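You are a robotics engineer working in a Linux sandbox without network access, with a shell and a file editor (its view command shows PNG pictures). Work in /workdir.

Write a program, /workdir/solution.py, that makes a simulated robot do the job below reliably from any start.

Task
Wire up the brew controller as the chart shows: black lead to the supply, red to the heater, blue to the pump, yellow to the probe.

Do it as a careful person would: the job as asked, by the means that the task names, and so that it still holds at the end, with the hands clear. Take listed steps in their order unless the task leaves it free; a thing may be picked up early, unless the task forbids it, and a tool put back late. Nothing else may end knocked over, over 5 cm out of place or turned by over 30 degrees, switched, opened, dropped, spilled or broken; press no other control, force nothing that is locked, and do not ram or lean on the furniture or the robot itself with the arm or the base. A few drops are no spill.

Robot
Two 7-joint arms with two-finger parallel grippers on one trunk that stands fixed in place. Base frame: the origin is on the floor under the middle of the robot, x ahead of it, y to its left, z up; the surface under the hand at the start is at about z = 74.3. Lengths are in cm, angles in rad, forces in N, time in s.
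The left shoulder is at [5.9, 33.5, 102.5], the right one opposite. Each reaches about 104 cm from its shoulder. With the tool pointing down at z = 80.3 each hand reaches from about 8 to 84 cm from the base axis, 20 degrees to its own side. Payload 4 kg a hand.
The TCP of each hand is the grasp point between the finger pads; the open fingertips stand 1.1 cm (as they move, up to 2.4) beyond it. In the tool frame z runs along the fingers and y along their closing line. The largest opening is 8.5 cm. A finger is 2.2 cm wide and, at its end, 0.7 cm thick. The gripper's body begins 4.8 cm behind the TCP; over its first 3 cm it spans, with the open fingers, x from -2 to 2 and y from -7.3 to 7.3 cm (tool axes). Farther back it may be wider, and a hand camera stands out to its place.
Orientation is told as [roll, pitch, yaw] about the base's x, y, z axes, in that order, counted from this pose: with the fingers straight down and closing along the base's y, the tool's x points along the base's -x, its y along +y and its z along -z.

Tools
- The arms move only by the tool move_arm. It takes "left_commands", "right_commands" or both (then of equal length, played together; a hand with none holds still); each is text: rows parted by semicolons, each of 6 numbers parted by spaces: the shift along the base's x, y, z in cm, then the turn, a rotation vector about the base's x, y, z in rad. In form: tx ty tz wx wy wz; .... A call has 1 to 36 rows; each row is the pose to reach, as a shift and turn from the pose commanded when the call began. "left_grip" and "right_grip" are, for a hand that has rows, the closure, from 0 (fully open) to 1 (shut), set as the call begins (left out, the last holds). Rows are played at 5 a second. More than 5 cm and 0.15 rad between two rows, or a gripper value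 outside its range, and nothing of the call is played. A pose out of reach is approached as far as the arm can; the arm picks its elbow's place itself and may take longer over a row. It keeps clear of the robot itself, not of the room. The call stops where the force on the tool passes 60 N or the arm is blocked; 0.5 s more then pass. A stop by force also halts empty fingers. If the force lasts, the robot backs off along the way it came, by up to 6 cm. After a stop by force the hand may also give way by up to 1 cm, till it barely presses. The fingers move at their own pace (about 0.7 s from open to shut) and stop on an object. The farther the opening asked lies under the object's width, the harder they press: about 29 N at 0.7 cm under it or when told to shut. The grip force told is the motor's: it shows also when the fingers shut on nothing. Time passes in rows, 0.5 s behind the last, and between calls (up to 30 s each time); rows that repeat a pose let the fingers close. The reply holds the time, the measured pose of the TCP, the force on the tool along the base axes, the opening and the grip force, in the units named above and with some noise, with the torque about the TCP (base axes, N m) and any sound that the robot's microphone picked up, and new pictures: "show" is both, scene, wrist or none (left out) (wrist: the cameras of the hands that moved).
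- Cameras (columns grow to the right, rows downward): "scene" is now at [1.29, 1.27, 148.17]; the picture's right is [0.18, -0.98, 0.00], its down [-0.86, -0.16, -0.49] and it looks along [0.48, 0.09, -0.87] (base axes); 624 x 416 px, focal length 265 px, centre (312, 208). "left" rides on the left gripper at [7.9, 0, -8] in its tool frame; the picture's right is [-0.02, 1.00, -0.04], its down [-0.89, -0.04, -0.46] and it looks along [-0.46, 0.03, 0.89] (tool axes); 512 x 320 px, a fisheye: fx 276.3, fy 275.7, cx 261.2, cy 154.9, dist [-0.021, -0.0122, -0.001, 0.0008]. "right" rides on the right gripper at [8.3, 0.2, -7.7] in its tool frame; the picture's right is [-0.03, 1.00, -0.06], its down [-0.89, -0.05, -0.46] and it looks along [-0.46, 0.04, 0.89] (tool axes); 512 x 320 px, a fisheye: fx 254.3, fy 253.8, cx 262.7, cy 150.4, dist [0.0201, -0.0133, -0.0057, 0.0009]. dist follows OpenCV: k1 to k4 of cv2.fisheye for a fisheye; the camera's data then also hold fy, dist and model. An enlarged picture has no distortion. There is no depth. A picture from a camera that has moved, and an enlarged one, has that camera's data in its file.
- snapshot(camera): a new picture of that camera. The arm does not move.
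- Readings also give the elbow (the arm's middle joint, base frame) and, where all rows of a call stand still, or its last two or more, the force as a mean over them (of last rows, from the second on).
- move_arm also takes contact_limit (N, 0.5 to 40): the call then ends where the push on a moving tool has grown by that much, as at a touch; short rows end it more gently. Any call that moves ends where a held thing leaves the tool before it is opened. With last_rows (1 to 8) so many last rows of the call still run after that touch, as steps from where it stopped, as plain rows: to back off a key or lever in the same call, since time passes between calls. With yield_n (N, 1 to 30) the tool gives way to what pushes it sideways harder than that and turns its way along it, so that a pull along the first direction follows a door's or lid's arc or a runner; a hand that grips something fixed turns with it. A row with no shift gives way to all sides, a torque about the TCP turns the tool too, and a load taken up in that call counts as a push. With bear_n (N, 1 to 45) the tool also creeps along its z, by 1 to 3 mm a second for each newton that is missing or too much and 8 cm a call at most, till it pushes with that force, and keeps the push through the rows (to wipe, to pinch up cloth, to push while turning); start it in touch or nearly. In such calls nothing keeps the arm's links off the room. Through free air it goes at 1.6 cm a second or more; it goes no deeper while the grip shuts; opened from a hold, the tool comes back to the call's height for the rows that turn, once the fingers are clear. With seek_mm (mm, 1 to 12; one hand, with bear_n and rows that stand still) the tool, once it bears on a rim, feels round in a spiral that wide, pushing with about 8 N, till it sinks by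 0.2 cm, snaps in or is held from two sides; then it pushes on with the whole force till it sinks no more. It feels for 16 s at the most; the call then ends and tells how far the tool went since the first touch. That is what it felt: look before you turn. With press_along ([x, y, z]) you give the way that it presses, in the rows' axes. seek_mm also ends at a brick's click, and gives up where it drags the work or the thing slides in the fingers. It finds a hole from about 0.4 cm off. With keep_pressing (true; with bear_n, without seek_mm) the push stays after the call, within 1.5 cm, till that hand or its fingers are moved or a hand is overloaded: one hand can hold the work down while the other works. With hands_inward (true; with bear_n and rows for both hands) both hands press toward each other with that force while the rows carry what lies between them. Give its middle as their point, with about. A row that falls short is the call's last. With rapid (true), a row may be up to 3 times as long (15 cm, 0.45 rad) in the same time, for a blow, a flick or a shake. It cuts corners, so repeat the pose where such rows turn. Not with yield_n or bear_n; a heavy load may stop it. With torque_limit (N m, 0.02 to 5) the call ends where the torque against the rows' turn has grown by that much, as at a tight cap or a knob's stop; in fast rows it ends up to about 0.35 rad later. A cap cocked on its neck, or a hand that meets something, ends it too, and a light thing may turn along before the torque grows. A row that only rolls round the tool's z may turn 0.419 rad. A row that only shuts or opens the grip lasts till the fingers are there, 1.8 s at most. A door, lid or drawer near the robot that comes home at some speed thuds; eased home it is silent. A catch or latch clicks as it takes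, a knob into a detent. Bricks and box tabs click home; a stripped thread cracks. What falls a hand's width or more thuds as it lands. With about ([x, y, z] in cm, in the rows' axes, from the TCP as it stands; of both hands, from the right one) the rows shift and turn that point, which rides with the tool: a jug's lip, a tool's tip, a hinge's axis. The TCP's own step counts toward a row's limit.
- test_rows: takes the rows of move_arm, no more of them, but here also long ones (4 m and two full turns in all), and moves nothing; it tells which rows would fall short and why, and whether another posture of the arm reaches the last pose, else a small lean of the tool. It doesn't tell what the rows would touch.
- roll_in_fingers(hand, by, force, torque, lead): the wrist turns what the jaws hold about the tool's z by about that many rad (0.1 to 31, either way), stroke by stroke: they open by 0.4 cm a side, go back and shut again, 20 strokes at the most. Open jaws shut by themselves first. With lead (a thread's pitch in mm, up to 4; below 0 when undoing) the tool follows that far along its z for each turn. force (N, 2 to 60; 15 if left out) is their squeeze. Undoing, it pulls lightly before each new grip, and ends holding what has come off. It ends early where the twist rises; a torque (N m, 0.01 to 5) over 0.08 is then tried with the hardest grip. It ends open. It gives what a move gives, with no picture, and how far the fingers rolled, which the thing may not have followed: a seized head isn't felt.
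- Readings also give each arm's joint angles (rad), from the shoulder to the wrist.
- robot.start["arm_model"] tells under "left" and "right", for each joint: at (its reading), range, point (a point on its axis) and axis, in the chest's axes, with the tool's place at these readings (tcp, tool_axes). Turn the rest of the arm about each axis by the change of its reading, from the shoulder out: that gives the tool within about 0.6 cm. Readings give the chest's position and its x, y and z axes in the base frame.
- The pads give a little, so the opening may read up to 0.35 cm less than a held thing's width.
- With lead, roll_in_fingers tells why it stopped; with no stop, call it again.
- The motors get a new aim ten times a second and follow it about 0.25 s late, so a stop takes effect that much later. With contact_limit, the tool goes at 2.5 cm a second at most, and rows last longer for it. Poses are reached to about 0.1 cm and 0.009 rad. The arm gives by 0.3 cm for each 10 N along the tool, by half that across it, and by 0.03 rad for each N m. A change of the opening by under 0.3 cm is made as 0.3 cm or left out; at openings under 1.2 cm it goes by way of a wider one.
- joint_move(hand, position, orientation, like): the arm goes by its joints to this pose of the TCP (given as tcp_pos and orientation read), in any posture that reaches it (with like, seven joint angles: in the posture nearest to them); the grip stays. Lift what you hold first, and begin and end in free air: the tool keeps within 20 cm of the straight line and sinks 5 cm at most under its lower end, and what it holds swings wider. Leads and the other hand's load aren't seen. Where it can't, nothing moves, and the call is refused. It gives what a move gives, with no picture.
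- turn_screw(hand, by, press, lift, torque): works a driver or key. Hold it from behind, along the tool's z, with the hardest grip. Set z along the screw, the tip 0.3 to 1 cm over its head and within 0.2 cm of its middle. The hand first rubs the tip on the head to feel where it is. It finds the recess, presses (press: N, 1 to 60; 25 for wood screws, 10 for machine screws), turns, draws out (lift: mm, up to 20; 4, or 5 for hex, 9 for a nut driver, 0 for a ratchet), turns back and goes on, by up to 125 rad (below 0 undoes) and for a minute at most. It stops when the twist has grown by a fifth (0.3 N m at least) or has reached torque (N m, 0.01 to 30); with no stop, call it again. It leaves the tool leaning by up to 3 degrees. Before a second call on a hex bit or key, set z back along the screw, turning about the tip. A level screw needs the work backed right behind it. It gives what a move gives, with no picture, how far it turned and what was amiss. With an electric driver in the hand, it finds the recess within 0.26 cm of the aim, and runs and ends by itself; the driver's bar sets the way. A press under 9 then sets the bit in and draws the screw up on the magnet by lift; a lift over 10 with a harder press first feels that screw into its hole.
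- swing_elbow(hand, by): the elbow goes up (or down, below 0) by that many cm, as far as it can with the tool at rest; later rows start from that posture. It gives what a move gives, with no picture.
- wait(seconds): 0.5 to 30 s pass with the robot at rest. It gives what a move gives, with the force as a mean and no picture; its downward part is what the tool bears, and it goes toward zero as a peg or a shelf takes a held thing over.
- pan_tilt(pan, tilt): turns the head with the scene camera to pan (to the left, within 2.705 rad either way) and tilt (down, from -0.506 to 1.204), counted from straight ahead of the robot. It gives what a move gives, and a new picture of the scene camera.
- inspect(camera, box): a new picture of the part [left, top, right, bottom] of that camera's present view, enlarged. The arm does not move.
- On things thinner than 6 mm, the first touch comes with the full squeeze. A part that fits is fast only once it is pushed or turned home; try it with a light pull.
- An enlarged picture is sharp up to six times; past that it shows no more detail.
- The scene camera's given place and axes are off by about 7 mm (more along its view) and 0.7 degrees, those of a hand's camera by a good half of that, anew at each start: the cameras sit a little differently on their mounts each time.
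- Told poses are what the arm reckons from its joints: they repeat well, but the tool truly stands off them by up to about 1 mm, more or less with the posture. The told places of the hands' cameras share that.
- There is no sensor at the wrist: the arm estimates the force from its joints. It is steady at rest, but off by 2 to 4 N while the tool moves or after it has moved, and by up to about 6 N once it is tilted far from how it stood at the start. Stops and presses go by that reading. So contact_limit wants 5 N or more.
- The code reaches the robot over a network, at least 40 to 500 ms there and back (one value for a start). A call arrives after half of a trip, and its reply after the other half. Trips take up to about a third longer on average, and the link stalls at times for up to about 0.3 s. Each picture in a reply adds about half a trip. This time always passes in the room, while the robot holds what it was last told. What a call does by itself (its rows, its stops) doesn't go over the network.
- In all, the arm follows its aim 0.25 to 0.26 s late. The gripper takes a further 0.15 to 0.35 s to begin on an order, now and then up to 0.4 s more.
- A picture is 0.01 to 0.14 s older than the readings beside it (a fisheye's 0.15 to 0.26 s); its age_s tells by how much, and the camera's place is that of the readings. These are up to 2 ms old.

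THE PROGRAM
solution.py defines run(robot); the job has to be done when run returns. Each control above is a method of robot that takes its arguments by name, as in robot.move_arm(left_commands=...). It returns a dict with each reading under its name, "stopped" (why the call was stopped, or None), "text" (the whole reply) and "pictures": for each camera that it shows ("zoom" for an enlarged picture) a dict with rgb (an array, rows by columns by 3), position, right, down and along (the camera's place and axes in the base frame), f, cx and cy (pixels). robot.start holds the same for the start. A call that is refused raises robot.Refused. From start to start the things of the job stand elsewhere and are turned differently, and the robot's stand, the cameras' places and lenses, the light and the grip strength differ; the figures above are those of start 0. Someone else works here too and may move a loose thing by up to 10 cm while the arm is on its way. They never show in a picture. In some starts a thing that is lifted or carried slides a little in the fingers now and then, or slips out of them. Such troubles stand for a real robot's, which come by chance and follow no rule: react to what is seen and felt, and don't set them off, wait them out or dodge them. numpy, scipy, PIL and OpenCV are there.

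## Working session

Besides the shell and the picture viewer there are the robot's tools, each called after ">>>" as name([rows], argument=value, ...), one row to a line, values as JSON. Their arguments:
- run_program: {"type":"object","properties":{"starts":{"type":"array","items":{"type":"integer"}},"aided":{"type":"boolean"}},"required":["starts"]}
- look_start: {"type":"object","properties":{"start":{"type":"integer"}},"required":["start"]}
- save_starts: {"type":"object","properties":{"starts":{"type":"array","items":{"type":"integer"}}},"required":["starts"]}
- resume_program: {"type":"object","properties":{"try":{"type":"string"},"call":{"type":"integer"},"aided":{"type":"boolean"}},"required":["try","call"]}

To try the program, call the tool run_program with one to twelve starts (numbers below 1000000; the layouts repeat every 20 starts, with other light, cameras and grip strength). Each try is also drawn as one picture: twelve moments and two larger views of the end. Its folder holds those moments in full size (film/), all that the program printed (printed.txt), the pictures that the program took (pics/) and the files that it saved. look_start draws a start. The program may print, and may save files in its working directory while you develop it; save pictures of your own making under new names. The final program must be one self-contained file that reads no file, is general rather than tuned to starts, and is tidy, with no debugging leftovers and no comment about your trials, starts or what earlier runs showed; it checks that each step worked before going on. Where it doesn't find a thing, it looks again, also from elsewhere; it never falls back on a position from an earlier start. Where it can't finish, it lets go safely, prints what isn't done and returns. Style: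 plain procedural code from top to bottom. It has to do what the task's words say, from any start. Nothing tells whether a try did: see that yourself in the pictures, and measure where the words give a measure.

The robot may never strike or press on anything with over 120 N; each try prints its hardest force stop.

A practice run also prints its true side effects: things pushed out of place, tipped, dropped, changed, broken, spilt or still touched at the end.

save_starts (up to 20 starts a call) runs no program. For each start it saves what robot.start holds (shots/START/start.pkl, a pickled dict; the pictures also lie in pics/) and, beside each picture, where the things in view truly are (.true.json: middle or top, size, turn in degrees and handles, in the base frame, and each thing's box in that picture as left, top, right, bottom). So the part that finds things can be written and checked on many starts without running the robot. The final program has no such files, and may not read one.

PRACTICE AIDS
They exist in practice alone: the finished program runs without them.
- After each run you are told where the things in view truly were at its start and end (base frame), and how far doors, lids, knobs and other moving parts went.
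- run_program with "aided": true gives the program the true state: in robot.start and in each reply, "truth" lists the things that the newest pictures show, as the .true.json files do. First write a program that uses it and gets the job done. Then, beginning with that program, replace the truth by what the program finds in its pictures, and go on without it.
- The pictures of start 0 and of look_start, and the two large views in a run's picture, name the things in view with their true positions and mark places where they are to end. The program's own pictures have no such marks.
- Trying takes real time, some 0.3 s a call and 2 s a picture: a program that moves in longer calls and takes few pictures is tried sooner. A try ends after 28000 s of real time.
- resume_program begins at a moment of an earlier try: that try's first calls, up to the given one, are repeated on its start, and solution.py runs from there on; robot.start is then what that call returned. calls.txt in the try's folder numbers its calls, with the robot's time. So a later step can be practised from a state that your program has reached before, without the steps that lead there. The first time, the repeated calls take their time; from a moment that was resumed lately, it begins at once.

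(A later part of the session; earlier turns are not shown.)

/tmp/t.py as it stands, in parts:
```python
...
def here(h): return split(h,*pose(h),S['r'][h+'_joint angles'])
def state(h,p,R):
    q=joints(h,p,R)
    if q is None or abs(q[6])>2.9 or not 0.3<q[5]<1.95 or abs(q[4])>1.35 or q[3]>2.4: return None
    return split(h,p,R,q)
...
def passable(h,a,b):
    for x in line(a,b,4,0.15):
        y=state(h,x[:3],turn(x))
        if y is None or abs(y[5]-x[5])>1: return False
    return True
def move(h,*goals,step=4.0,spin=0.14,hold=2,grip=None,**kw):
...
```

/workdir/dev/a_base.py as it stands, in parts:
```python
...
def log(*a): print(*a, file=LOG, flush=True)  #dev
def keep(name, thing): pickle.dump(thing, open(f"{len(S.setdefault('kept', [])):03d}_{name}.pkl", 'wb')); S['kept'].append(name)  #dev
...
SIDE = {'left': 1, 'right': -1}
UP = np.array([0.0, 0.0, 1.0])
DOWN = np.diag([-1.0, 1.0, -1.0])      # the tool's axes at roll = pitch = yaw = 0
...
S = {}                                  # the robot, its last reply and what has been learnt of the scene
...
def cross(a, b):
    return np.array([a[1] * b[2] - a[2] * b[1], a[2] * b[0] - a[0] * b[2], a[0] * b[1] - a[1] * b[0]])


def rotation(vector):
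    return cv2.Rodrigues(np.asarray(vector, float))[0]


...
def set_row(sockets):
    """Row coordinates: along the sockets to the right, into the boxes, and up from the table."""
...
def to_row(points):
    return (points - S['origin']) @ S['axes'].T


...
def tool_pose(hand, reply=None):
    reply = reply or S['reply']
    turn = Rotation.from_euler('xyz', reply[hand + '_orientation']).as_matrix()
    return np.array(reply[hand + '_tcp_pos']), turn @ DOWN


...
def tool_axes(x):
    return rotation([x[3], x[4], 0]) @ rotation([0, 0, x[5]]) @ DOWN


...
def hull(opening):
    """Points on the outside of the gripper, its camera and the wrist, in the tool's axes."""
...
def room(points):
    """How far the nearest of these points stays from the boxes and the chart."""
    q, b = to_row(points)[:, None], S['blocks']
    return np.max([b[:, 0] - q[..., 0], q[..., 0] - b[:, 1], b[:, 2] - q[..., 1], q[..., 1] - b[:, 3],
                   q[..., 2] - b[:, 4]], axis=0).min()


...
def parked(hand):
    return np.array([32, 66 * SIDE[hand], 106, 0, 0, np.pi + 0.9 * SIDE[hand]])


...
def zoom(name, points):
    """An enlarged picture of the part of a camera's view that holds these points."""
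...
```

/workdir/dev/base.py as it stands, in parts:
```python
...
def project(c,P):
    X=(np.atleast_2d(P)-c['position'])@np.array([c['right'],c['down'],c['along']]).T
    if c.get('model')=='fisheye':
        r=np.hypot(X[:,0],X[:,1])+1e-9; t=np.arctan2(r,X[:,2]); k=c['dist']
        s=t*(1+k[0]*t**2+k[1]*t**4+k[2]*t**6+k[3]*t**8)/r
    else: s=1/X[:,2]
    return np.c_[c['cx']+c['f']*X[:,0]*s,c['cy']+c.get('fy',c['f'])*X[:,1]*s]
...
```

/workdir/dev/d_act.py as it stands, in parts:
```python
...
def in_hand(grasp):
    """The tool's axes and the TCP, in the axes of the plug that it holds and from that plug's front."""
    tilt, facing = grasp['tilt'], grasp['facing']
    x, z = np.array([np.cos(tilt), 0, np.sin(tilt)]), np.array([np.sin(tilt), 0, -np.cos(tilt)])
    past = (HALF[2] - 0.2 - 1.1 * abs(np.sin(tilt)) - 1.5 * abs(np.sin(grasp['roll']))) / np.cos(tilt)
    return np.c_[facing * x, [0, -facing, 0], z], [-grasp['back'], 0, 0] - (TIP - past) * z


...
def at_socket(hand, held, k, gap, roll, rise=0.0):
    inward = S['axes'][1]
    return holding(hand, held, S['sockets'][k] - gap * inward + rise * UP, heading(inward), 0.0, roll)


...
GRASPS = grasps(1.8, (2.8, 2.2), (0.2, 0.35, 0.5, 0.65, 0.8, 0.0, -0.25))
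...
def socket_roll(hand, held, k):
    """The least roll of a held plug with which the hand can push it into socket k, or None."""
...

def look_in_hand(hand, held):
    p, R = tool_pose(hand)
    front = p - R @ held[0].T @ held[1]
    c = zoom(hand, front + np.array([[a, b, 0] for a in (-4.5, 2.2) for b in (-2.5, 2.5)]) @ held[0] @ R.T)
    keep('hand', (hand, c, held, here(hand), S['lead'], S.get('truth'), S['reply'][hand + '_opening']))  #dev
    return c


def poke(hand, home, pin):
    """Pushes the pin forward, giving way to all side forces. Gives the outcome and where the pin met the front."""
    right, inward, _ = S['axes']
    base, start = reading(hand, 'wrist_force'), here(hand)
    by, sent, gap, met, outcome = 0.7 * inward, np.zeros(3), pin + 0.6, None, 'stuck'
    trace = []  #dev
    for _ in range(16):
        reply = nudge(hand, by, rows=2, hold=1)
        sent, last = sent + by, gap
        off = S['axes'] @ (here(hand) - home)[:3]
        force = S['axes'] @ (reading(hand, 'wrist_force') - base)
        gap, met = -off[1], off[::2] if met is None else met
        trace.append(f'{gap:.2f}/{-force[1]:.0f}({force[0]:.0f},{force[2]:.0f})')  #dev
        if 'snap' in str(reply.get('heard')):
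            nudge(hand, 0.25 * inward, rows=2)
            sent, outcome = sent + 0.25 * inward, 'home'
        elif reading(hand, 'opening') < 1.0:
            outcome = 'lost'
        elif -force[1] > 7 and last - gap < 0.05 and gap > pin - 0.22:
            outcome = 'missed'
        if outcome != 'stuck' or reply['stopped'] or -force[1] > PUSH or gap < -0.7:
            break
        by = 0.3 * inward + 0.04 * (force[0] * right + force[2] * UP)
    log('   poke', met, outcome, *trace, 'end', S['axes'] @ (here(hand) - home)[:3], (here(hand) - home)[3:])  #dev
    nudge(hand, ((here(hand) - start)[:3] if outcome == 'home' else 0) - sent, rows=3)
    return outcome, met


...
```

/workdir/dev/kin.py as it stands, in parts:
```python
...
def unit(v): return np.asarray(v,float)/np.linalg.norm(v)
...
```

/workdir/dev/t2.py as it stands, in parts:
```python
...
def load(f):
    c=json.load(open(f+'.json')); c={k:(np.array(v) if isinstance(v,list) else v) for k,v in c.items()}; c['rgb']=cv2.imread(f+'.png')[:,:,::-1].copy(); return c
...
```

View /workdir/view/m.png

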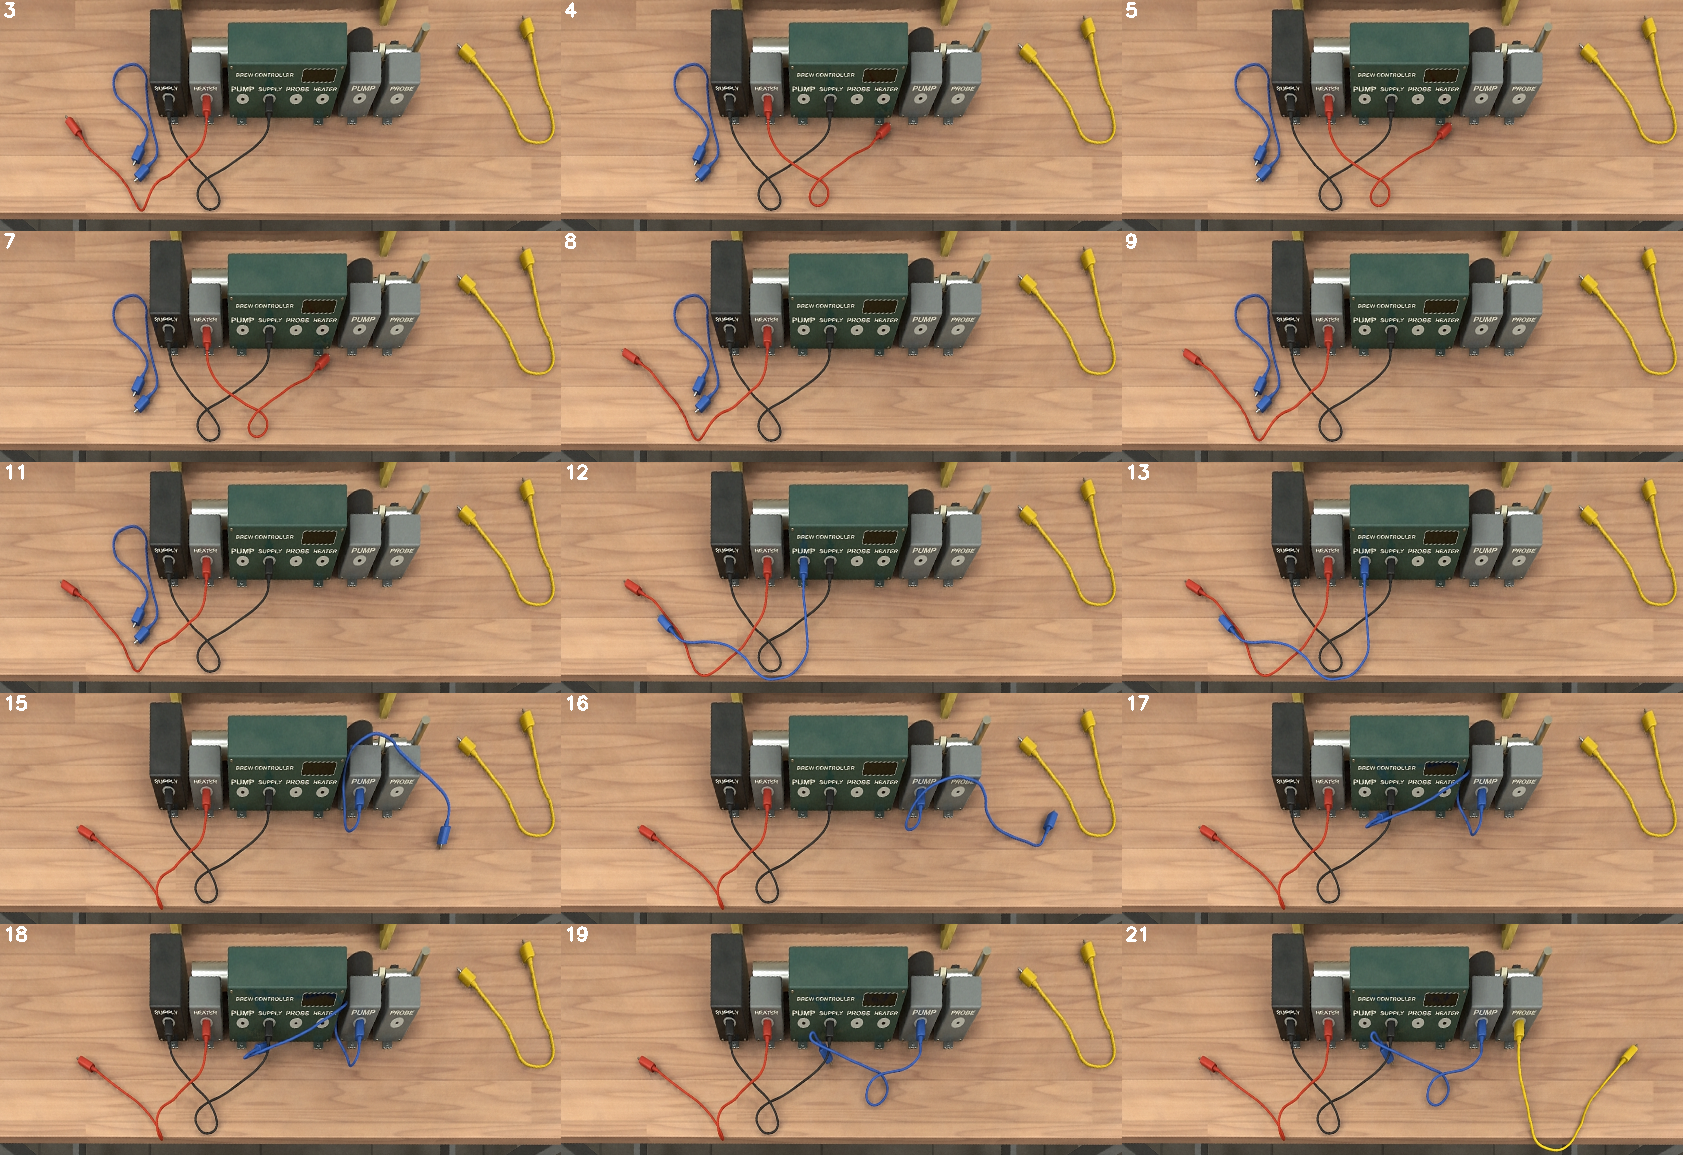

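```bash
cd /workdir && ./lg runs/022_start10 | sed 's/flat \[[^]]*\] //; s/touch \(True\|False\) \(\S*\) \[[^]]*\]/T\2/g; s/width \(\S*\) \(\S*\) \[[^]]*\]/W\1@\2/g; s/poke \[\([^]]*\)\] missed \([^/]*\)\S* max [0-9]*/m(\1)\2/g' | cut -c1-700
```

```text
#0@32 black [0, 3] [([22.83, -6.07], 0.91), ([36.53, -9.31], 0.62)] 102.3 |plan black [22.83 -6.07] 2.55 0.91 right o2.8 f-1 t0.2 r-0.15 3 |stereo [22.61 -6.5 0.57] [0.01 -0.04] [0.82 0.63] err [0.08 0.02 0.01] yaw -0.05 tilt 90 |T-0.1 |W1.51@0.1 |landing [32. -5.5] |poke [0.01 0.07] home -0.17/15(1,0) max 15
#1@66 black [0] [([14.17, -8.76], 0.71)] 194.2 |plan black [14.17 -8.76] -1.28 0.71 right o2.8 f1 t0.2 r0 0 |stereo [13.89 -8.78 0.58] [0.04 0.21] [0.75 0.96] err [-0.24 -0.01 0.01] yaw -0.02 tilt 90 |T-0.15 |W1.51@0.05 |poke [0.01 0.02] stuck 0.46/28(2,2) max 28 |poke [0.04 0.1 ] stuck 0.42/31(3,3) max 31 |lay [-12. -9.19 8.72] |!felt
#2@118 black [0] [([-11.75, -6.69], 0.94)] 303.0 |plan black [-11.75 -6.69] 0.17 0.94 left o2.8 f-1 t0.2 r0 0 |stereo [-11.78 -6.72 0.93] [-0.03 -0.07] [0.9 0.85] err [0.25 0.05 -0.19] yaw -0.11 tilt 87 |T-0.15 |W1.69@0.05 |poke [0.08 0.14] stuck 0.07/30(-1,2) max 30 |poke [-0. 0.03] stuck -0.19/28(-1,0) max 28 |lay [4. -9.19 8.72] |!felt
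#3@170 black [0] [([3.94, -7.82], 0.87)] 413.7 |plan black [3.94 -7.82] -0.74 0.87 right o2.8 f1 t0.35 r0 0 |plan black [3.65 -7.98] -0.71 1.0 right o2.8 f1 t0.2 r0 0 |stereo [3.71 -8.1 0.72] [0.21 0.2 ] [0.71 0.94] err [-0.2 -0.07 -0.09] yaw -0.46 tilt 87 |T-0.15 |W1.51@0.05 |poke [0. 0.04] stuck 0.41/30(2,2) max 30 |poke [0.01 0.09] stuck 0.44/30(3,1) max 30 |lay [-12. -9.19 8.72]
#4@221 black [0] [([-13.04, -5.17], 0.64)] 520.8 |plan black [-13.04 -5.17] 0.62 0.64 left o2.8 f1 t0.2 r0 0 |stereo [-12.7 -5.79 1.28] [0.32 -0.15] [0.91 0.9 ] err [-0.19 -0.13 -0.69] yaw -0.69 tilt 61 |T-0.61 |W1.76@0.0 |W1.73@0.35
#5@240 black [0] [([-12.49, -5.73], 0.65)] 556.1 |plan black [-12.49 -5.73] 0.64 0.65 left o2.8 f1 t0.2 r0 0 |stereo [-12.66 -5.77 1.41] [0.39 -0.15] [0.9 0.91] err [-0.23 -0.04 -0.69] yaw -0.71 tilt 61 |plan black [-12.66 -5.77 1.41] 0.41 1.0 left o2.8 f-1 t0.2 r0 0 |stereo [-12.68 -5.82 1.29] [-0.25 -0.02] flat [-12.85 -5.66] [0.88 0.94] err [0.1 0.1 -0.69] yaw -0.72 tilt 61 |plan black [-12.68 -5.82 1.29] 0.38 1.0 left o2.8 f1 t0.2 r0 0 |stereo [-12.68 -5.8 1.1 ] [-0.22 -0.03] flat [-12.64 -5.77] [0.92 0.86] err [-0.08 -0.04 -0.69] yaw -0.69 tilt 61 |T-0.13 |W1.73@0.07 |W1.73@0.42
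#6@264 black [0] [([-12.65, -5.53], 0.66)] 610.8 |plan black [-5.65 -13.76] 2.84 0.54 left o2.8 f1 t0.2 r0 0 |stereo [-5.97 -12.96 2.12] [0.43 0.07] [0.56 0.55] err [9.58 1.23 -0.69] yaw -0.46 tilt 61 |stereo [-5.97 -13.84 1.35] [-0.02 -0.17] flat [-6.18 -13.58] [0.51 0.5 ] err [-3.88 -9.39 -0.69] yaw 1.55 tilt 61 |plan black [-5.97 -13.84 1.35] -0.55 1.0 left o2.8 f1 t0.2 r0.15 0 |stereo [-5.85 -13.62 1.22] [0.03 0.09] flat [-5.94 -13.69] [0.51 0.49] err [-8.75 -5.72 -0.69] yaw -0.98 tilt 61 |plan black [-5.85 -13.62 1.22] 0.1 1.0 left o2.8 f1 t0.2 r0 0 |stereo [-6.03 -13.28 1.44] [-0.01 -0.15] flat [-5.93 -13.45] [0.59 0.58] err [10.04 -0.43 -0.69] yaw -0.33 tilt 61
#7@280 black [0] [([-12.89, -5.21], 0.63)] 648.4 |!! move_arm None pop |poke [0.02 0.08] home -0.24/15(-1,-0) max 17
#8@311 black [0] [([-10.24, -8.42], 0.72)] 714.5 |plan black [-10.24 -8.42] 0.4 0.72 left o2.8 f1 t0.2 r0 0 |plan black [-10.2 -8.55] 0.34 1.0 left o2.8 f-1 t0.2 r0 0 |stereo [-10.42 -8.52 1.36] [0.41 0.08] [0.93 0.68] err [0.21 0.06 -0.59] yaw -1.13 tilt 67 |stereo [-10.48 -8.29 0.69] [0.1 0.02] flat [-10.43 -8.31] [0.97 0.89] err [0.25 0. -0.59] yaw -1.16 tilt 67 |stereo [-10.47 -8.25 0.73] [0.21 0.02] flat [-10.46 -8.32] [0.9 0.97] err [0.25 0.01 -0.59] yaw -1.10 tilt 67 |plan black [-10.46 -8.32] 0.3 1.0 left o2.8 f-1 t0.2 r0 0 |T-0.15 |W1.55@0.05 |poke [-0.02 0.05] stuck 0.15/28(-1,1) max 28 |poke [0.03 0.08] stuck 0.13/30(-1,2) max 30 |lay [4. -9.19 8.72]
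#9@365 red [1, 5] [([-41.93, 11.2 ], 0.75), ([-43.92, 10.32], 0.75)] 831.3 |plan red [-39.85 -6.27] 0.34 0.58 left o2.8 f1 t0.2 r0.15 1
#10@373 red [1, 5] [([-41.93, 11.21], 0.74), ([-43.91, 10.32], 0.74)] 841.7 |plan red [-40.19 -1.38] -2.82 0.54 left o2.8 f1 t0.2 r0 1
#11@377 red [1, 5] [([-41.94, 11.22], 0.75), ([-43.91, 10.33], 0.74)] 841.7 |pinch [-43.2 -11.4] 0.94 left o2.0 f1 t-0.15 r0 |T-0.1 |W0.36@-0.1 |landing [-14. -10.] |lay [-48. 2.86 8.69] |!felt
#12@396 red [1, 5] [([-33.61, 0.04], 0.93), ([-39.31, 5.44], 0.91)] 911.6 |plan red [-33.61 0.04] -1.62 0.93 left o2.8 f1 t0.2 r0 1 |stereo [-33.39 0.02 1.16] [-0. -0.16] [0.95 0.95] err [-0.17 -0.09 -0.09] yaw -0.03 tilt 90 |T-0.08 |W1.69@0.12 |landing [-48. -0.] |m(-0.04 0.08)0.73 |poke [0.02 -0.1 ] home 0.07/17(-1,1) max 18
#13@436 red [5] [([-40.23, -7.58], 0.88), ([-30.19, -7.69], 0.61)] 1006.2 |plan red [-40.23 -7.58] 0.71 0.88 left o2.8 f1 t0.2 r0.15 5 |stereo [-39.97 -7.71 0.97] [0.17 0.43] [0.95 0.93] err [-0.05 0.14 -0.19] yaw -0.03 tilt 90 |T-0.1 |W1.76@0.1 |W1.73@0.45
#14@454 red [5] [([-40.4 , -7.69], 0.89), ([-30.37, -7.6 ], 0.6)] 1038.8 |plan red [-15.74 -3.98] -0.16 0.53 right o2.8 f1 t0.2 r0 5
#15@460 red [5] [([-40.39, -7.7 ], 0.89), ([-30.36, -7.56], 0.6)] 1053.8 |plan red [-16.78 -6.53] -0.4 0.52 right o2.8 f1 t0.2 r0 5
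#16@469 red [5] [([-40.39, -7.7 ], 0.89), ([-30.35, -7.59], 0.6)] 1083.0 |!! move_arm None pop |landing [-48. -0.] |m(-0. -0.01)0.79 |poke [-0.01 0.2 ] home 0.15/15(0,-2) max 18
#17@509 red [5] [([-30.05, -13.39], 0.94)] 1178.6 |plan red [-12.73 -21.44] -2.17 0.52 left o2.8 f1 t0.2 r0 5
#18@516 blue [2, 6] [([-26.17, -13.97], 0.97), ([-20.99, -7.63], 0.95)] 1196.4 |plan blue [-20.99 -7.63] -2.05 0.95 left o2.8 f1 t0.2 r0.15 2 |stereo [-21.01 -7.68 0.87] [-0.03 0.18] [0.97 0.96] err [-0.17 0. 0.01] yaw 0.00 tilt 90 |T-0.08 |W1.51@0.12 |landing [-42. -3.] |poke [-0.04 0.13] home 0.13/16(-0,-1) max 18
#19@554 blue [6] [([-34.86, -8.73], 0.95)] 1287.2 |plan blue [-34.86 -8.73] 1.08 0.95 left o2.8 f1 t0.2 r0 6 |stereo [-34.59 -8.75 0.9 ] [0.18 -0.1 ] [0.97 0.95] err [-0.15 -0.06 -0.09] yaw 0.03 tilt 90 |T-0.13 |W1.73@0.07 |W1.73@0.42
#20@572 blue [6] [([-34.84, -8.6 ], 0.95)] 1319.9 |plan blue [-34.84 -8.6] 1.09 0.95 left o2.8 f1 t0.2 r0 6 |stereo [-34.57 -8.68 0.88] [0.15 0.15] [0.97 0.95] err [-0.17 -0.05 -0.09] yaw 0.01 tilt 90 |T-0.15 |W1.73@0.05 |W1.69@0.4 |poke [0.04 0.04] home 0.10/10(-3,0) max 11
#21@605 yellow [4, 7] [([45.03, 11.14], 0.91), ([40.35, 8.6 ], 0.9)] 1398.1 |plan yellow [40.35 8.6] 0.09 0.9 right o2.8 f1 t0.2 r0 7 |stereo [40.4 8.28 0.98] [-0.01 -0.02] [0.94 0.95] err [-0.07 -0.01 0.01] yaw -0.02 tilt 90 |T-0.15 |W1.51@0.05 |landing [54. 3.] |poke [-0.05 0.07] home 0.07/12(0,0) max 13
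#22@643 yellow [4] [([42.04, -4.44], 0.92)] 1487.5 |plan yellow [42.04 -4.44] -0.41 0.92 right o2.8 f1 t0.2 r0 4 |stereo [42.05 -4.67 1.45] [-0.05 -0.04] [0.94 0.94] err [-0.05 -0.01 0.01] yaw 0.00 tilt 90 |plan yellow [42.05 -4.67 1.45] -0.43 1.0 right o2.8 f1 t0.2 r-0.15 4 |T-0.62 |W1.48@0.0 |!! move_arm stopped in row 3 (right hand): the held thing left the tool; the commanded pose is now the measured one None |poke [-0.03 0.15] lost -0.50/0(-1,1) max 18 |LOST
#23@677 yellow [4] [([2.47, -4.78], 0.91)] 1564.8 |plan yellow [2.47 -4.78] 0.98 0.91 left o2.8 f1 t0.5 r0 4
#24@684 yellow [4] [([2.47, -4.82], 0.91)] 1580.1 |plan yellow [2.47 -4.82] 0.99 0.91 left o2.8 f1 t0.5 r0 4 |plan yellow [2.39 -5.05] -2.31 1.0 left o2.8 f1 t-0.25 r0.15 None |stereo [2.39 -5.3 1.46] [0.27 -0.05] [0.93 0.75] err [0.37 0.07 -0.59] yaw -0.12 tilt 65 |plan yellow [2.39 -5.3 1.46] 0.78 1.0 left o2.8 f-1 t0.5 r0 4 |T-0.68 |W1.73@0.0 |W1.69@0.35 |m(0.02 0.01)1.20 |m(0.05 0.18)1.21 |m(-0.08 0.15)1.22 |m(-0.05 -0.17)1.18 |poke [-0.02 0.34] stuck -0.82/6(-2,4) max 12 |poke [-0.01 0.35] stuck -0.78/3(-1,0) max 3 |lay [34.13 -4.22 8.79] |!felt
#25@763 yellow [4] [([34.99, -2.63], 0.94)] 1734.5 |plan yellow [34.99 -2.63] -0.65 0.94 right o2.8 f1 t0.2 r0 4 |stereo [34.85 -3.03 1.39] [0.01 -0.13] [0.94 0.95] err [-0.12 0. -0.29] yaw 0.01 tilt 75 |T-0.65 |W1.51@0.0 |m(0.03 0.07)1.18 |m(0.04 0.21)1.18 |m(-0.03 -0.05)1.19 |poke [-0.18 0.06] stuck -0.71/26(0,3) max 26 |poke [-0.2 0.19] stuck -0.71/13(2,3) max 13 |lay [-8. -11.19 8.72] |!felt
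#26@837 yellow [4] [([-4.98, -8.3 ], 0.93)] 1873.5 |plan yellow [-4.98 -8.3] 0.53 0.93 left o2.8 f1 t0.35 r0 4 |plan yellow [-4.86 -8.63] 0.56 1.0 left o2.8 f1 t0.2 r0 4 |stereo [-4.77 -8.67 0.45] [0.36 -0.34] [0.75 0.74] err [-0.24 0.04 0.01] yaw 0.02 tilt 90
#27@845 yellow [4] [([-5. , -8.28], 0.93)] 1891.3 |plan yellow [-5. -8.28] 0.53 0.93 left o2.8 f1 t0.35 r0 4 |plan yellow [-4.88 -8.62] 0.57 1.0 left o2.8 f1 t0.2 r0 4 |stereo [-4.78 -8.65 0.42] [0.38 -0.34] [0.75 0.73] err [-0.2 0.04 0.01] yaw 0.02 tilt 90
#28@853 yellow [4] [([-4.99, -8.3 ], 0.93)] 1908.5 |plan yellow [-4.99 -8.3] 0.53 0.93 left o2.8 f1 t0.35 r0 4 |plan yellow [-4.86 -8.63] 0.54 1.0 left o2.8 f1 t0.2 r0 4 |stereo [-4.77 -8.69 0.4 ] [0.42 -0.3 ] [0.74 0.74] err [-0.23 0.04 0.01] yaw 0.03 tilt 90 |T-0.12 |W1.51@0.08 |poke [-0.03 0.09] home -0.03/11(0,0) max 11
END [1, 2, 3, 4, 6, 7] 1975.7
```

```bash
cd /workdir && ./lg runs/022_start12 | sed 's/flat \[[^]]*\] //; s/touch \(True\|False\) \(\S*\) \[[^]]*\]/T\2/g; s/width \(\S*\) \(\S*\) \[[^]]*\]/W\1@\2/g; s/poke \[\([^]]*\)\] missed \([^/]*\)\S* max [0-9]*/m(\1)\2/g' | cut -c1-600
```

```text
#0@29 black [0, 3] [([25.09, -2.26], 0.82), ([30.09, -5.35], 0.69)] 81.5 |plan black [30.09 -5.35] 2.44 0.69 right o2.8 f1 t0.35 r-0.15 3
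#1@32 black [0, 3] [([25.1 , -2.24], 0.82), ([30.07, -5.35], 0.7)] 81.5 |plan black [30.07 -5.35] 2.44 0.7 right o2.8 f1 t0.35 r-0.28 3 |plan black [30.22 -5.06] 2.38 1.0 right o2.8 f1 t0.35 r-0.15 3
#2@40 black [0, 3] [([25.1 , -2.23], 0.82), ([30.09, -5.35], 0.69)] 105.9 |pinch [31.8 -3.] 0.73 right o2.0 f1 t0.0 r0 |T-0.05 |W0.79@-0.05 |landing [54. 3.] |lay [24. -8.42 8.55]
#3@59 black [0, 3] [([24.84, -10.18], 0.95), ([45.52, 8.11], 0.66)] 173.4 |plan black [24.84 -10.18] 2.63 0.95 left o2.8 f1 t0.2 r0 3
#4@63 black [0, 3] [([24.84, -10.18], 0.95), ([45.46, 8.09], 0.66)] 173.4 |plan black [24.84 -10.18] 2.63 0.95 left o2.8 f1 t0.2 r0 3
#5@66 black [0, 3] [([24.84, -10.16], 0.95), ([45.45, 8.07], 0.66)] 173.4 |pinch [26. -7.6] 0.86 right o2.0 f1 t0.0 r0 |T-0.05 |W0.6@-0.05 |landing [54. -8.] |lay [20. -8.42 8.55]
#6@85 black [0, 3] [([28.14, -12.44], 0.74), ([46.59, -0.16], 0.7)] 247.7 |plan black [28.14 -12.44] 2.04 0.74 left o2.8 f-1 t0.2 r0 3 |plan black [27.83 -12.57] 1.97 1.0 left o2.8 f1 t0.2 r0 3 |stereo [28.1 -12.52 1.18] [0.18 -0.03] [0.96 0.83] err [-0.13 -0.04 -0.43] yaw -0.88 tilt 76 |T-0.69 |W1.6@0.0 |landing [36. -3.] |poke [0.06 0.18] home -0.08/17(2,-1) max 19
#7@122 black [0] [([34.36, -0.07], 0.66)] 340.4 |plan black [34.36 -0.07] -1.19 0.66 left o2.8 f1 t0.2 r0 0
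#8@129 black [0] [([34.34, -0.08], 0.67)] 355.8 |plan black [34.34 -0.08] -1.18 0.67 left o2.8 f1 t0.2 r0 0
#9@135 red [1, 5] [([-44.09, 5.99], 0.92), ([-47.46, 9.37], 0.92)] 370.8 |plan red [-44.09 5.99] -0.67 0.92 left o2.8 f1 t0.2 r0 1 |stereo [-43.91 5.7 1.01] [-0.07 0.09] [0.96 0.94] err [-0.14 -0.05 -0.03] yaw 0.02 tilt 90 |T-0.19 |W1.51@0.01 |landing [-46. 3.] |poke [0.02 0.08] home 0.01/16(-2,1) max 16
#10@169 red [5] [([-40.28, 0.86], 0.94)] 451.8 |plan red [-40.28 0.86] 0.76 0.94 left o2.8 f1 t0.2 r0 5 |stereo [-40. 0.52 1.08] [-0.03 -0.03] [0.95 0.95] err [-0.18 0.08 -0.23] yaw 0.02 tilt 84 |T-0.19 |W1.51@0.01 |poke [-0.02 0.13] stuck 0.62/28(-3,2) max 28 |m(-0.01 0.14)0.75 |m(0.07 -0.04)0.82 |poke [0.02 0.24] stuck 0.53/30(-3,3) max 30 |lay [-6. -9.19 8.72] |!felt
#11@228 red [5] [([-5.03, -7.17], 0.92)] 573.5 |plan red [-5.03 -7.17] -0.9 0.92 left o2.8 f1 t0.2 r0 5 |stereo [-4.94 -7.57 1.21] [0. 0.18] [0.95 0.95] err [-0.19 -0.08 -0.33] yaw 0.03 tilt 79 |plan red [-4.94 -7.57 1.21] -0.8 1.0 left o2.8 f-1 t0.2 r0 5 |stereo [-4.97 -7.56 1.33] [-0.03 0.08] flat [-4.7 -7.29] [0.94 0.94] err [0.34 -0.06 -0.33] yaw 0.05 tilt 79 |plan red [-4.97 -7.56 1.33] -0.78 1.0 left o2.8 f1 t0.2 r0 5 |stereo [-4.95 -7.55 1.29] [-0.05 0.08] flat [-5.03 -7.67] [0.94 0.94] err [-0.17 -0.08 -0.33] yaw 0.03 tilt 79 |T-0.63 |W1.6@0.0 |m(0.02 0.07)0.80 |m(-0.01 0.27)0.85 |m(-0
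#12@316 red [5] [([8.23, -7.51], 0.93)] 730.1 |plan red [8.23 -7.51] -1.06 0.93 left o2.8 f1 t0.2 r0 5 |stereo [8.27 -7.88 1.27] [0.05 0.04] [0.94 0.95] err [-0.16 -0.02 -0.43] yaw -0.00 tilt 72 |T-0.37 |W1.51@0.0 |m(-0. 0.1)0.93 |m(0.03 -0.17)0.93 |poke [-0.03 0.29] stuck 0.61/27(-1,3) max 27 |poke [0.01 0.37] stuck 0.64/28(-1,3) max 28 |lay [16. -9.19 8.72] |!felt
#13@370 red [5] [([6.18, -5.3 ], 0.95)] 831.9 |plan red [6.18 -5.3] -0.92 0.95 left o2.8 f1 t0.35 r0 5 |plan red [6.19 -5.59] -0.74 1.0 left o2.8 f-1 t0.2 r0 5 |stereo [6.26 -5.73 1.31] [0.26 -0. ] [0.95 0.95] err [0.3 -0.11 -0.53] yaw 0.06 tilt 69 |plan red [6.26 -5.73 1.31] -0.66 1.0 left o2.8 f-1 t0.5 r0 5 |T-0.66 |W1.51@0.0 |m(0.06 0.18)0.79 |m(-0. -0.1)0.92 |poke [-0.05 0.22] stuck -0.72/23(-1,0) max 25 |poke [-0.11 0.24] stuck -0.75/23(0,1) max 23 |lay [14. -9.9 8.79] |!felt
#14@436 red [5] [([9.2 , -9.75], 0.79), ([-1. , -16.02], 0.62)] 959.6 |plan red [9.2 -9.75] 0.67 0.79 left o2.8 f1 t0.2 r0 5 |stereo [9.36 -10.14 1.16] [0.15 -0.16] [0.83 0.83] err [-0.23 0.01 -0.43] yaw -0.07 tilt 83 |T0.13 |W1.76@0.33 |W1.73@0.68
#15@455 red [5] [([9.29, -9.59], 0.79), ([11.69, -12.9 ], 0.61)] 992.9 |plan red [11.69 -12.9] -1.99 0.61 left o2.8 f1 t0.2 r0 5 |stereo [11.79 -12.95 0.94] [-0.58 -0.48] [0.92 0.79] err [3.19 -0.88 -0.73] yaw 0.43 tilt 90 |T-0.18 |W0.65@0.02
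#16@470 red [5] [([8.11, -10.72], 0.67), ([-1.24, -16.16], 0.6)] 1026.6 |plan red [-1.24 -16.16] 2.92 0.6 left o2.8 f-1 t0.2 r0 5 |stereo [-1.07 -16.02 0.41] [0.49 0.7 ] [0.58 0.86] err [2.88 -10.18 -0.33] yaw -0.84 tilt 87 |plan red [-0.88 -16.11] -2.92 1.0 left o2.8 f1 t0.2 r0 5
#17@481 red [5] [([8.12, -10.73], 0.67), ([-1.16, -15.83], 0.61)] 1050.9 |!! move_arm None pop |landing [-48. 0.] |poke [-0.01 0.11] home 0.03/12(-1,0) max 12
#18@512 blue [2, 6] [([-32.49, -5.64], 0.92), ([-36.77, -6.57], 0.78)] 1131.3 |plan blue [-32.49 -5.64] 2.83 0.92 left o2.8 f1 t0.2 r0 2 |stereo [-32.33 -5.8 0.89] [-0. -0.09] [0.97 0.97] err [-0.16 -0.02 -0.03] yaw -0.02 tilt 90 |T-0.17 |W1.51@0.03 |landing [-42. -0.] |poke [0.01 0.02] home 0.20/18(1,0) max 18
#19@549 blue [6] [([-22.8 , -11.73], 0.95)] 1217.8 |!! move_arm None pop |landing [-42. -0.] |poke [0.02 0.05] home 0.19/18(1,1) max 18
#20@581 blue [6] [([-30.3 , -6.85], 0.94)] 1299.7 |plan blue [-30.3 -6.85] 0.94 0.94 left o2.2 f1 t0.2 r0 6 |stereo [-29.94 -7.16 0.9 ] [0.05 -0.07] [0.97 0.97] err [-0.18 0.07 -0.03] yaw 0.28 tilt 90 |T0.38 |W1.48@0.58 |poke [0.02 0.05] home 0.25/13(1,-0) max 15
#21@611 yellow [4, 7] [([35.85, 10.27], 0.92), ([42.39, 15.95], 0.88), ([44.97, 3.46], 0.6), ([42.94, 7.44], 0.6)] 1368.4 |plan yellow [42.39 15.95] 0.19 0.88 right o2.8 f1 t0.5 r0 7 |stereo [42.56 16.02 0.97] [-0.23 0.03] [0.94 0.95] err [-0.04 -0.03 -0.03] yaw 0.01 tilt 92 |T-0.1 |W1.51@0.0 |landing [54. 3.] |poke [-0.05 -0.03] home 0.08/18(1,1) max 18
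#22@649 yellow [4] [([40.24, -3.49], 0.85)] 1460.0 |plan yellow [40.24 -3.49] -0.56 0.85 left o2.8 f1 t0.35 r0 4 |stereo [40.29 -3.48 1.04] [-0.07 0.03] [0.94 0.95] err [-0.19 -0.04 -0.03] yaw 0.02 tilt 90 |T-0.19 |W1.51@0.01 |poke [-0.01 0.04] home 0.08/14(-1,-1) max 16
END [1, 2, 3, 4, 6, 7] 1534.7
```

```bash
cd /workdir
for r in "10 0 3" "1 11 13" "12 10 10"; do set -- $r; ./lg runs/022_start$1 $2 $3 -p | tr '|' '\n' | grep -E '^#|poke' | cut -c1-260; done; ./rt dev/rounds.py runs/022_start10 1 2 7 17; head -1 runs/022_start10/log.txt | cut -c1-250
```

```text
#0@32 black [0, 3] [([22.83, -6.07], 0.91), ([36.53, -9.31], 0.62)] 102.3 
poke [0.01 0.07] home 0.77/0(-0,-0) 0.60/2(-0,-1) 0.45/6(1,2) 0.36/9(1,1) 0.25/13(2,2) 0.18/15(1,1) -0.17/15(1,0) end [0.04 0.21 0.14] [-0.01 0.02 -0. ]
#1@66 black [0] [([14.17, -8.76], 0.71)] 194.2 
poke [0.01 0.02] stuck 0.96/2(0,-0) 0.87/5(1,1) 0.80/8(2,0) 0.67/11(2,1) 0.62/14(2,2) 0.59/19(3,2) 0.57/21(2,1) 0.50/25(3,2) 0.46/28(2,2) end [0.05 -0.46 0.09] [-0. 0.03 0.02] 
poke [0.04 0.1 ] stuck 0.93/3(2,1) 0.86/5(1,1) 0.77/8(2,2) 0.72/11(2,1) 0.68/15(3,2) 0.63/17(2,1) 0.59/21(3,2) 0.59/24(2,2) 0.56/27(2,1) 0.42/31(3,3) end [0.07 -0.42 0.21] [-0.01 0.04 0.02] 
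#2@118 black [0] [([-11.75, -6.69], 0.94)] 303.0 
poke [0.08 0.14] stuck 0.79/-1(1,-0) 0.52/1(-1,-2) 0.41/5(-1,0) 0.33/10(-1,3) 0.26/12(-1,1) 0.22/15(-1,1) 0.17/20(-1,2) 0.13/25(2,0) 0.07/30(-1,2) end [-0. -0.07 0.01] [0. 0.03 -0. ] 
poke [-0. 0.03] stuck 0.92/1(0,1) 0.60/2(3,1) 0.49/4(1,1) 0.38/7(0,1) 0.33/12(-2,1) 0.30/16(-1,2) 0.27/23(-2,4) 0.25/27(-0,2) 0.08/27(-1,-0) -0.19/28(-1,0) end [-0.01 0.19 0.16] [-0. 0.04 -0.01] 
#3@170 black [0] [([3.94, -7.82], 0.87)] 413.7 
poke [0. 0.04] stuck 0.95/2(0,0) 0.81/4(0,-0) 0.72/9(3,2) 0.65/11(2,1) 0.61/15(3,2) 0.59/18(3,2) 0.55/21(2,2) 0.47/25(3,3) 0.45/27(2,2) 0.41/30(2,2) end [0.06 -0.41 0.14] [-0.01 0.04 0.01] 
poke [0.01 0.09] stuck 0.90/1(2,-0) 0.79/5(2,1) 0.71/7(1,2) 0.64/10(2,1) 0.61/14(3,2) 0.59/17(3,2) 0.55/21(4,3) 0.52/24(3,2) 0.51/27(2,2) 0.44/30(3,1) end [0.07 -0.44 0.18] [-0.01 0.04 0.02] 
#11@277 blue [2, 6] [([-28.42, -7.72], 0.95), ([-27.66, -11.44], 0.95), ([-26.23, -2.25], 0.6)] 597.1 
poke [0.08 0.09] missed 0.89/0(-0,1) 0.88/5(1,1) 0.87/11(1,2) end [-0.03 -0.87 0.1 ] [-0.01 0.01 0. ] 
poke [-0.06 -0.07] home 0.85/2(-0,1) 0.74/4(1,-0) 0.61/7(1,0) 0.56/11(2,2) 0.48/14(1,3) 0.42/16(-0,1) 0.33/21(1,2) -0.06/19(0,2) end [0.01 0.07 -0.09] [0. 0.03 0. ]
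#12@320 blue [6] [([-35.23, -9.26], 0.94)] 686.2 
#13@327 blue [6] [([-35.24, -9.26], 0.94)] 705.0 
poke [0.1 0.07] stuck 0.86/-0(0,1) 0.74/4(1,1) 0.66/7(1,2) 0.60/11(1,2) 0.54/15(1,1) 0.50/18(0,2) 0.45/22(2,3) 0.41/24(1,2) 0.37/29(1,3) end [0.06 -0.37 0.09] [0. 0.04 0.02] 
poke [0.04 0.04] stuck 0.90/2(2,-2) 0.80/5(1,0) 0.64/9(1,2) 0.59/12(1,3) 0.54/17(2,3) 0.50/20(1,2) 0.47/22(1,2) 0.44/28(2,3) end [0.04 -0.44 0.15] [0. 0.03 0.01] 
#10@169 red [5] [([-40.28, 0.86], 0.94)] 451.8 
poke [-0.02 0.13] stuck 1.00/3(-1,-0) 0.90/5(-1,0) 0.77/10(-1,3) 0.71/12(-0,3) 0.69/16(-0,4) 0.66/20(-1,2) 0.64/25(-2,4) 0.62/28(-3,2) end [-0.01 -0.62 0.21] [-0.01 0.05 -0.01] 
poke [-0.01 0.14] missed 0.99/4(-2,2) 0.89/7(-1,2) 0.79/10(-1,2) 0.75/13(-0,2) end [-0.05 -0.75 0.16] [-0. 0.02 -0.01] 
poke [0.07 -0.04] missed 0.97/3(1,2) 0.84/6(-1,3) 0.82/9(-1,3) end [0.03 -0.82 0.01] [0. 0.01 0. ] 
poke [0.02 0.24] stuck 1.03/3(-1,-0) 0.85/3(0,-1) 0.76/7(-2,2) 0.72/11(-2,2) 0.70/16(-1,2) 0.66/20(-1,2) 0.60/23(-2,3) 0.59/26(-2,3) 0.53/30(-3,3) end [-0.02 -0.53 0.22] [-0.01 0.05 -0.01] 
     left to [ -6.88 -10.5   14.93] [ 0.11 -0.74 -1.43] err [-0.02 -0.02  0.06 -0.   -0.   -0.  ] F [ 0.  -0.3  0.5] open 8.53 t 37.8
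```

View /workdir/view/m.png

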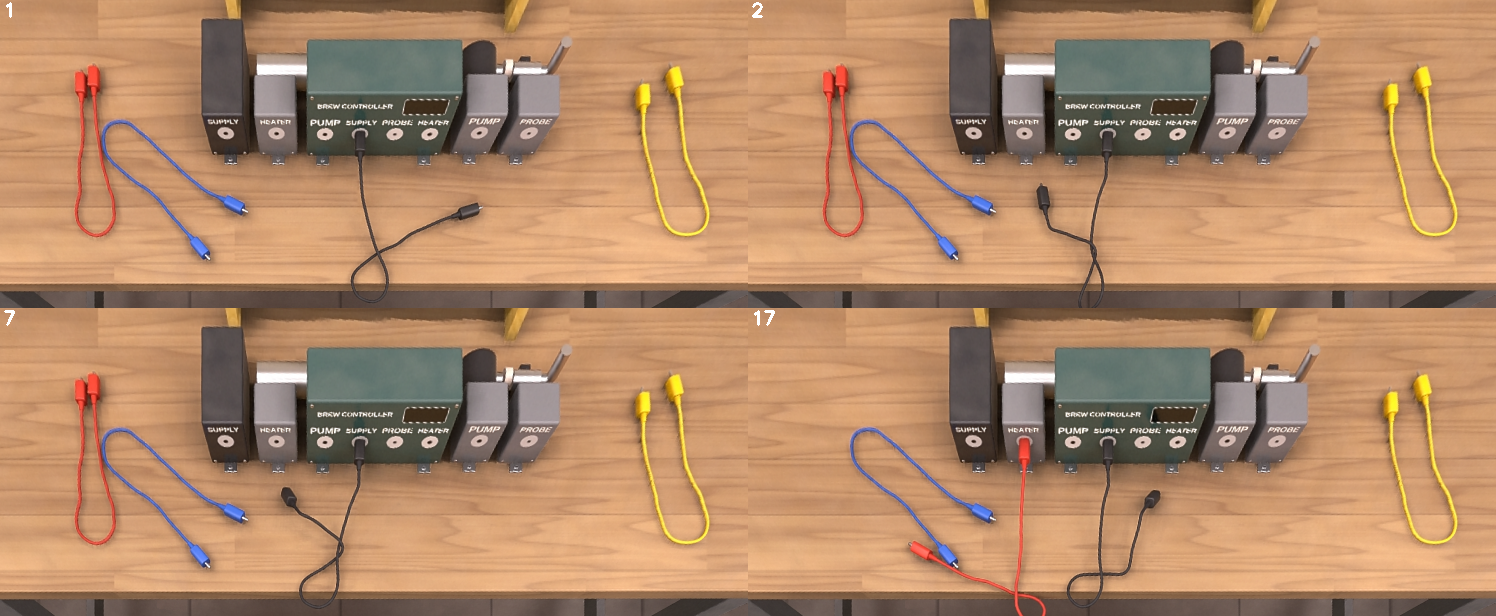

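```bash
cd /workdir && sed -n '66,96p' runs/022_start10/calls.txt | cut -c1-150; python3 - <<'E'
s=open('dev/d_act.py').read()
i=s.index('def look_in_hand'); j=s.index('def poke(')
s=s[:i]+'''def held_pose(hand, held):
    """Where the front of the held plug is, and the plug's axes."""
    p, R = tool_pose(hand)
    return p - R @ held[0].T @ held[1], R @ held[0].T


def side_views(viewer, hand, target):
    """States from which the viewer's camera sees the target in the other hand from the side, the best first."""
    right, inward, _ = S['axes']
    c, (p0, R0), (p, R) = S['start']['pictures'][viewer], tool_pose(viewer, S['start']), tool_pose(hand)
    holder, body, found = p + hull(1.6) @ R.T, hull(8.5), []
    for rise, ahead in ((0.35, 0.15), (0.5, 0.2), (0.5, 0.45), (0.65, 0.3)):
        out = unit(-SIDE[viewer] * right - ahead * inward)
        eye = target + 25 * unit(out + rise * UP)
        for lean in (0.5, 0.7, 0.9, 1.1):
            for swing in (-0.6, -0.3, 0, 0.3, 0.6):
                for yaw in np.arange(16) * np.pi / 8:
                    axes = rotation(lean * cross(UP, rotation(swing * UP) @ out)) @ rotation(yaw * UP) @ DOWN
                    u, v = project(c, c['position'] + R0 @ axes.T @ (target - eye))[0] - [c['cx'], c['cy'] - 45]
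                    x = state(viewer, eye - axes @ R0.T @ (c['position'] - p0), axes) if abs(u) < 130 > 2 * abs(v) else None
                    if x is not None:
                        points = x[:3] + body @ axes.T
                        if (to_row(points)[:, 2].min() > 7 and room(points) > 2
                                and np.linalg.norm(points[:, None] - holder, axis=2).min() > 6):
                            found.append((4 * (rise + ahead) + np.hypot(u, v) / 200 + 0.3 * abs(x[5] - parked(viewer)[5]), x))
    return [x for _, x in sorted(found, key=lambda item: item[0])]


def look_in_hand(hand, held):
    viewer = next(other for other in SIDE if other != hand)
    front, axes = held_pose(hand, held)
    for x in side_views(viewer, hand, front - 1.5 * axes[:, 0])[:20]:
        if passable(viewer, [here(viewer), x], hull(8.5), 1.5):
            move(viewer, x, opening=8.5, hold=3)
            break
    else:
        log('  NO SIDE VIEW')  #dev
        return None
    c = zoom(viewer, front + np.array([[a, 0, b] for a in (-6, 3) for b in (-3, 3)]) @ axes.T)
    keep('side', (hand, c, held, here(hand), S['lead'], S.get('truth'), S['reply'][hand + '_opening'], S['sockets']))  #dev
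    return c


'''+s[j:]
open('dev/d_act.py','w').write(s)
E
cat > dev/t17.py <<'E'
import time
S['start']=pickle.load(open('/workdir/shots/0/start.pkl','rb')); tp=tool_pose
for L in (0,1,5,8,10,11,12,16,17):
    D=pickle.load(open(f'data/{L}.pkl','rb')); S.update(seated={}); set_row(D['sock']); out=f'{L:2d}'; t0=time.time()
    for hand,viewer in (('left','right'),('right','left')):
        out+=' '+hand[0]+':'
        for k in range(8):
            held=in_hand(GRASPS[0]); r=socket_roll(hand,held,k)
            if r is None: out+='  -  '; continue
            x=at_socket(hand,held,k,7,r,float(sys.argv[1])); tool_pose=lambda h,reply=None: tp(h,reply) if reply else (x[:3],tool_axes(x))
            f,a=held_pose(hand,held); v=[y for y in side_views(viewer,hand,f-1.5*a[:,0])[:20] if passable(viewer,[parked(viewer),y],hull(8.5),1.5)]
            if not v: out+=' NONE'; continue
            c=S['start']['pictures'][viewer]; p0,R0=tp(viewer,S['start']); d=S['axes']@(v[0][:3]+tool_axes(v[0])@R0.T@(c['position']-p0)-f+1.5*a[:,0])
            out+=f' {d[2]:2.0f},{-d[1]:1.0f}'
    print(out,round(time.time()-t0))
E
./rt dev/t17.py 4; ./rt dev/t17.py 8
```

```text
66 185.6 s move_arm
67 191.2 s move_arm
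68 194.2 s move_arm
69 194.6 s inspect
70 195.5 s inspect
71 196.3 s inspect
72 201.8 s move_arm
73 202.1 s inspect
74 204.6 s move_arm
75 205.0 s inspect
76 207.2 s move_arm
77 209.4 s move_arm
78 213.3 s move_arm
79 214.9 s move_arm
80 216.5 s move_arm
81 216.8 s inspect
82 219.8 s move_arm
83 223.7 s move_arm
84 235.7 s move_arm
85 236.0 s inspect
86 240.0 s move_arm
87 241.4 s move_arm
88 242.8 s move_arm
89 244.3 s move_arm
90 245.8 s move_arm
91 247.3 s move_arm
92 248.8 s move_arm
93 250.2 s move_arm
94 251.7 s move_arm
95 253.2 s move_arm
96 254.6 s move_arm
 0 l: 11,4 11,4  8,4  8,4  8,4  8,4  8,4  8,4 r:  8,4 14,6 14,6 14,6 NONE NONE NONE NONE 3
 1 l: 11,4 11,4 11,4  8,4  8,4  8,4  8,4  -   r:  8,4  8,4 14,6 14,6 14,6 14,6 14,6 14,6 2
 5 l: 11,4 11,4 11,4  8,4  8,4  8,4  8,4  8,4 r:  8,4  8,4 11,4 11,4 11,4 11,4 11,9 11,9 3
 8 l: 11,4 11,4 11,4  8,4  8,4  8,4  8,4  -   r:  8,4  8,4 11,4 11,4 11,4 11,4 14,6 14,6 2
10 l: 11,4 11,4 11,4  8,4  8,4  8,4  8,4  8,4 r:  8,4  8,4 11,4 11,4 11,4 11,4 NONE NONE 2
11 l:  8,4  8,4 11,4 11,4  8,4  8,4  8,4  8,4 r:  8,4  8,4 11,4 11,4 11,4 11,4 11,4 11,4 2
12 l: 11,4 11,4 11,4  8,4  8,4  8,4  8,4  8,4 r:  -    -    -    -    8,4  8,4 11,4 11,4 2
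16 l: 14,6 14,6 11,4 11,4  8,4  8,4  8,4  8,4 r:  -    8,4  8,4 11,4 11,4 11,4 11,4 11,4 2
17 l: 11,4 11,4 11,4 11,4  8,4  8,4  8,4  8,4 r:  8,4  8,4 11,4 11,4 11,4 11,4 14,6 11,4 2
 0 l:  8,4  8,4  8,4  8,4  8,4  8,4  8,4  8,4 r:  8,4  8,4  8,4  8,4  8,4  8,4  8,4  8,4 4
 1 l:  8,4  8,4  8,4  8,4  8,4  8,4  8,4  -   r:  8,4  8,4  8,4  8,4  8,4  8,4  8,4 11,4 3
 5 l:  8,4  8,4  8,4  8,4  8,4  8,4  8,4  8,4 r:  8,4  8,4  8,4  8,4  8,4  8,4  8,4  8,4 3
 8 l:  8,4  8,4  8,4  8,4  8,4  8,4  8,4  -   r:  8,4  8,4  8,4  8,4  8,4  8,4  8,4 11,4 3
10 l:  8,4  8,4  8,4  8,4  8,4  8,4  8,4  8,4 r:  8,4  8,4  8,4  8,4  8,4  8,4  8,4  8,4 3
11 l:  8,4  8,4  8,4  8,4  8,4  8,4  8,4  8,4 r:  8,4  8,4  8,4  8,4  8,4  8,4  8,4  8,4 3
12 l:  8,4  8,4  8,4  8,4  8,4  8,4  8,4  8,4 r:  -    -    -    -    8,4  8,4  8,4  8,4 2
16 l:  8,4  8,4  8,4  8,4  8,4  8,4  8,4  8,4 r:  -    8,4  8,4  8,4  8,4  8,4  8,4  8,4 3
17 l:  8,4  8,4  8,4  8,4  8,4  8,4  8,4  8,4 r:  8,4  8,4  8,4  8,4  8,4  8,4  8,4  8,4 3
```

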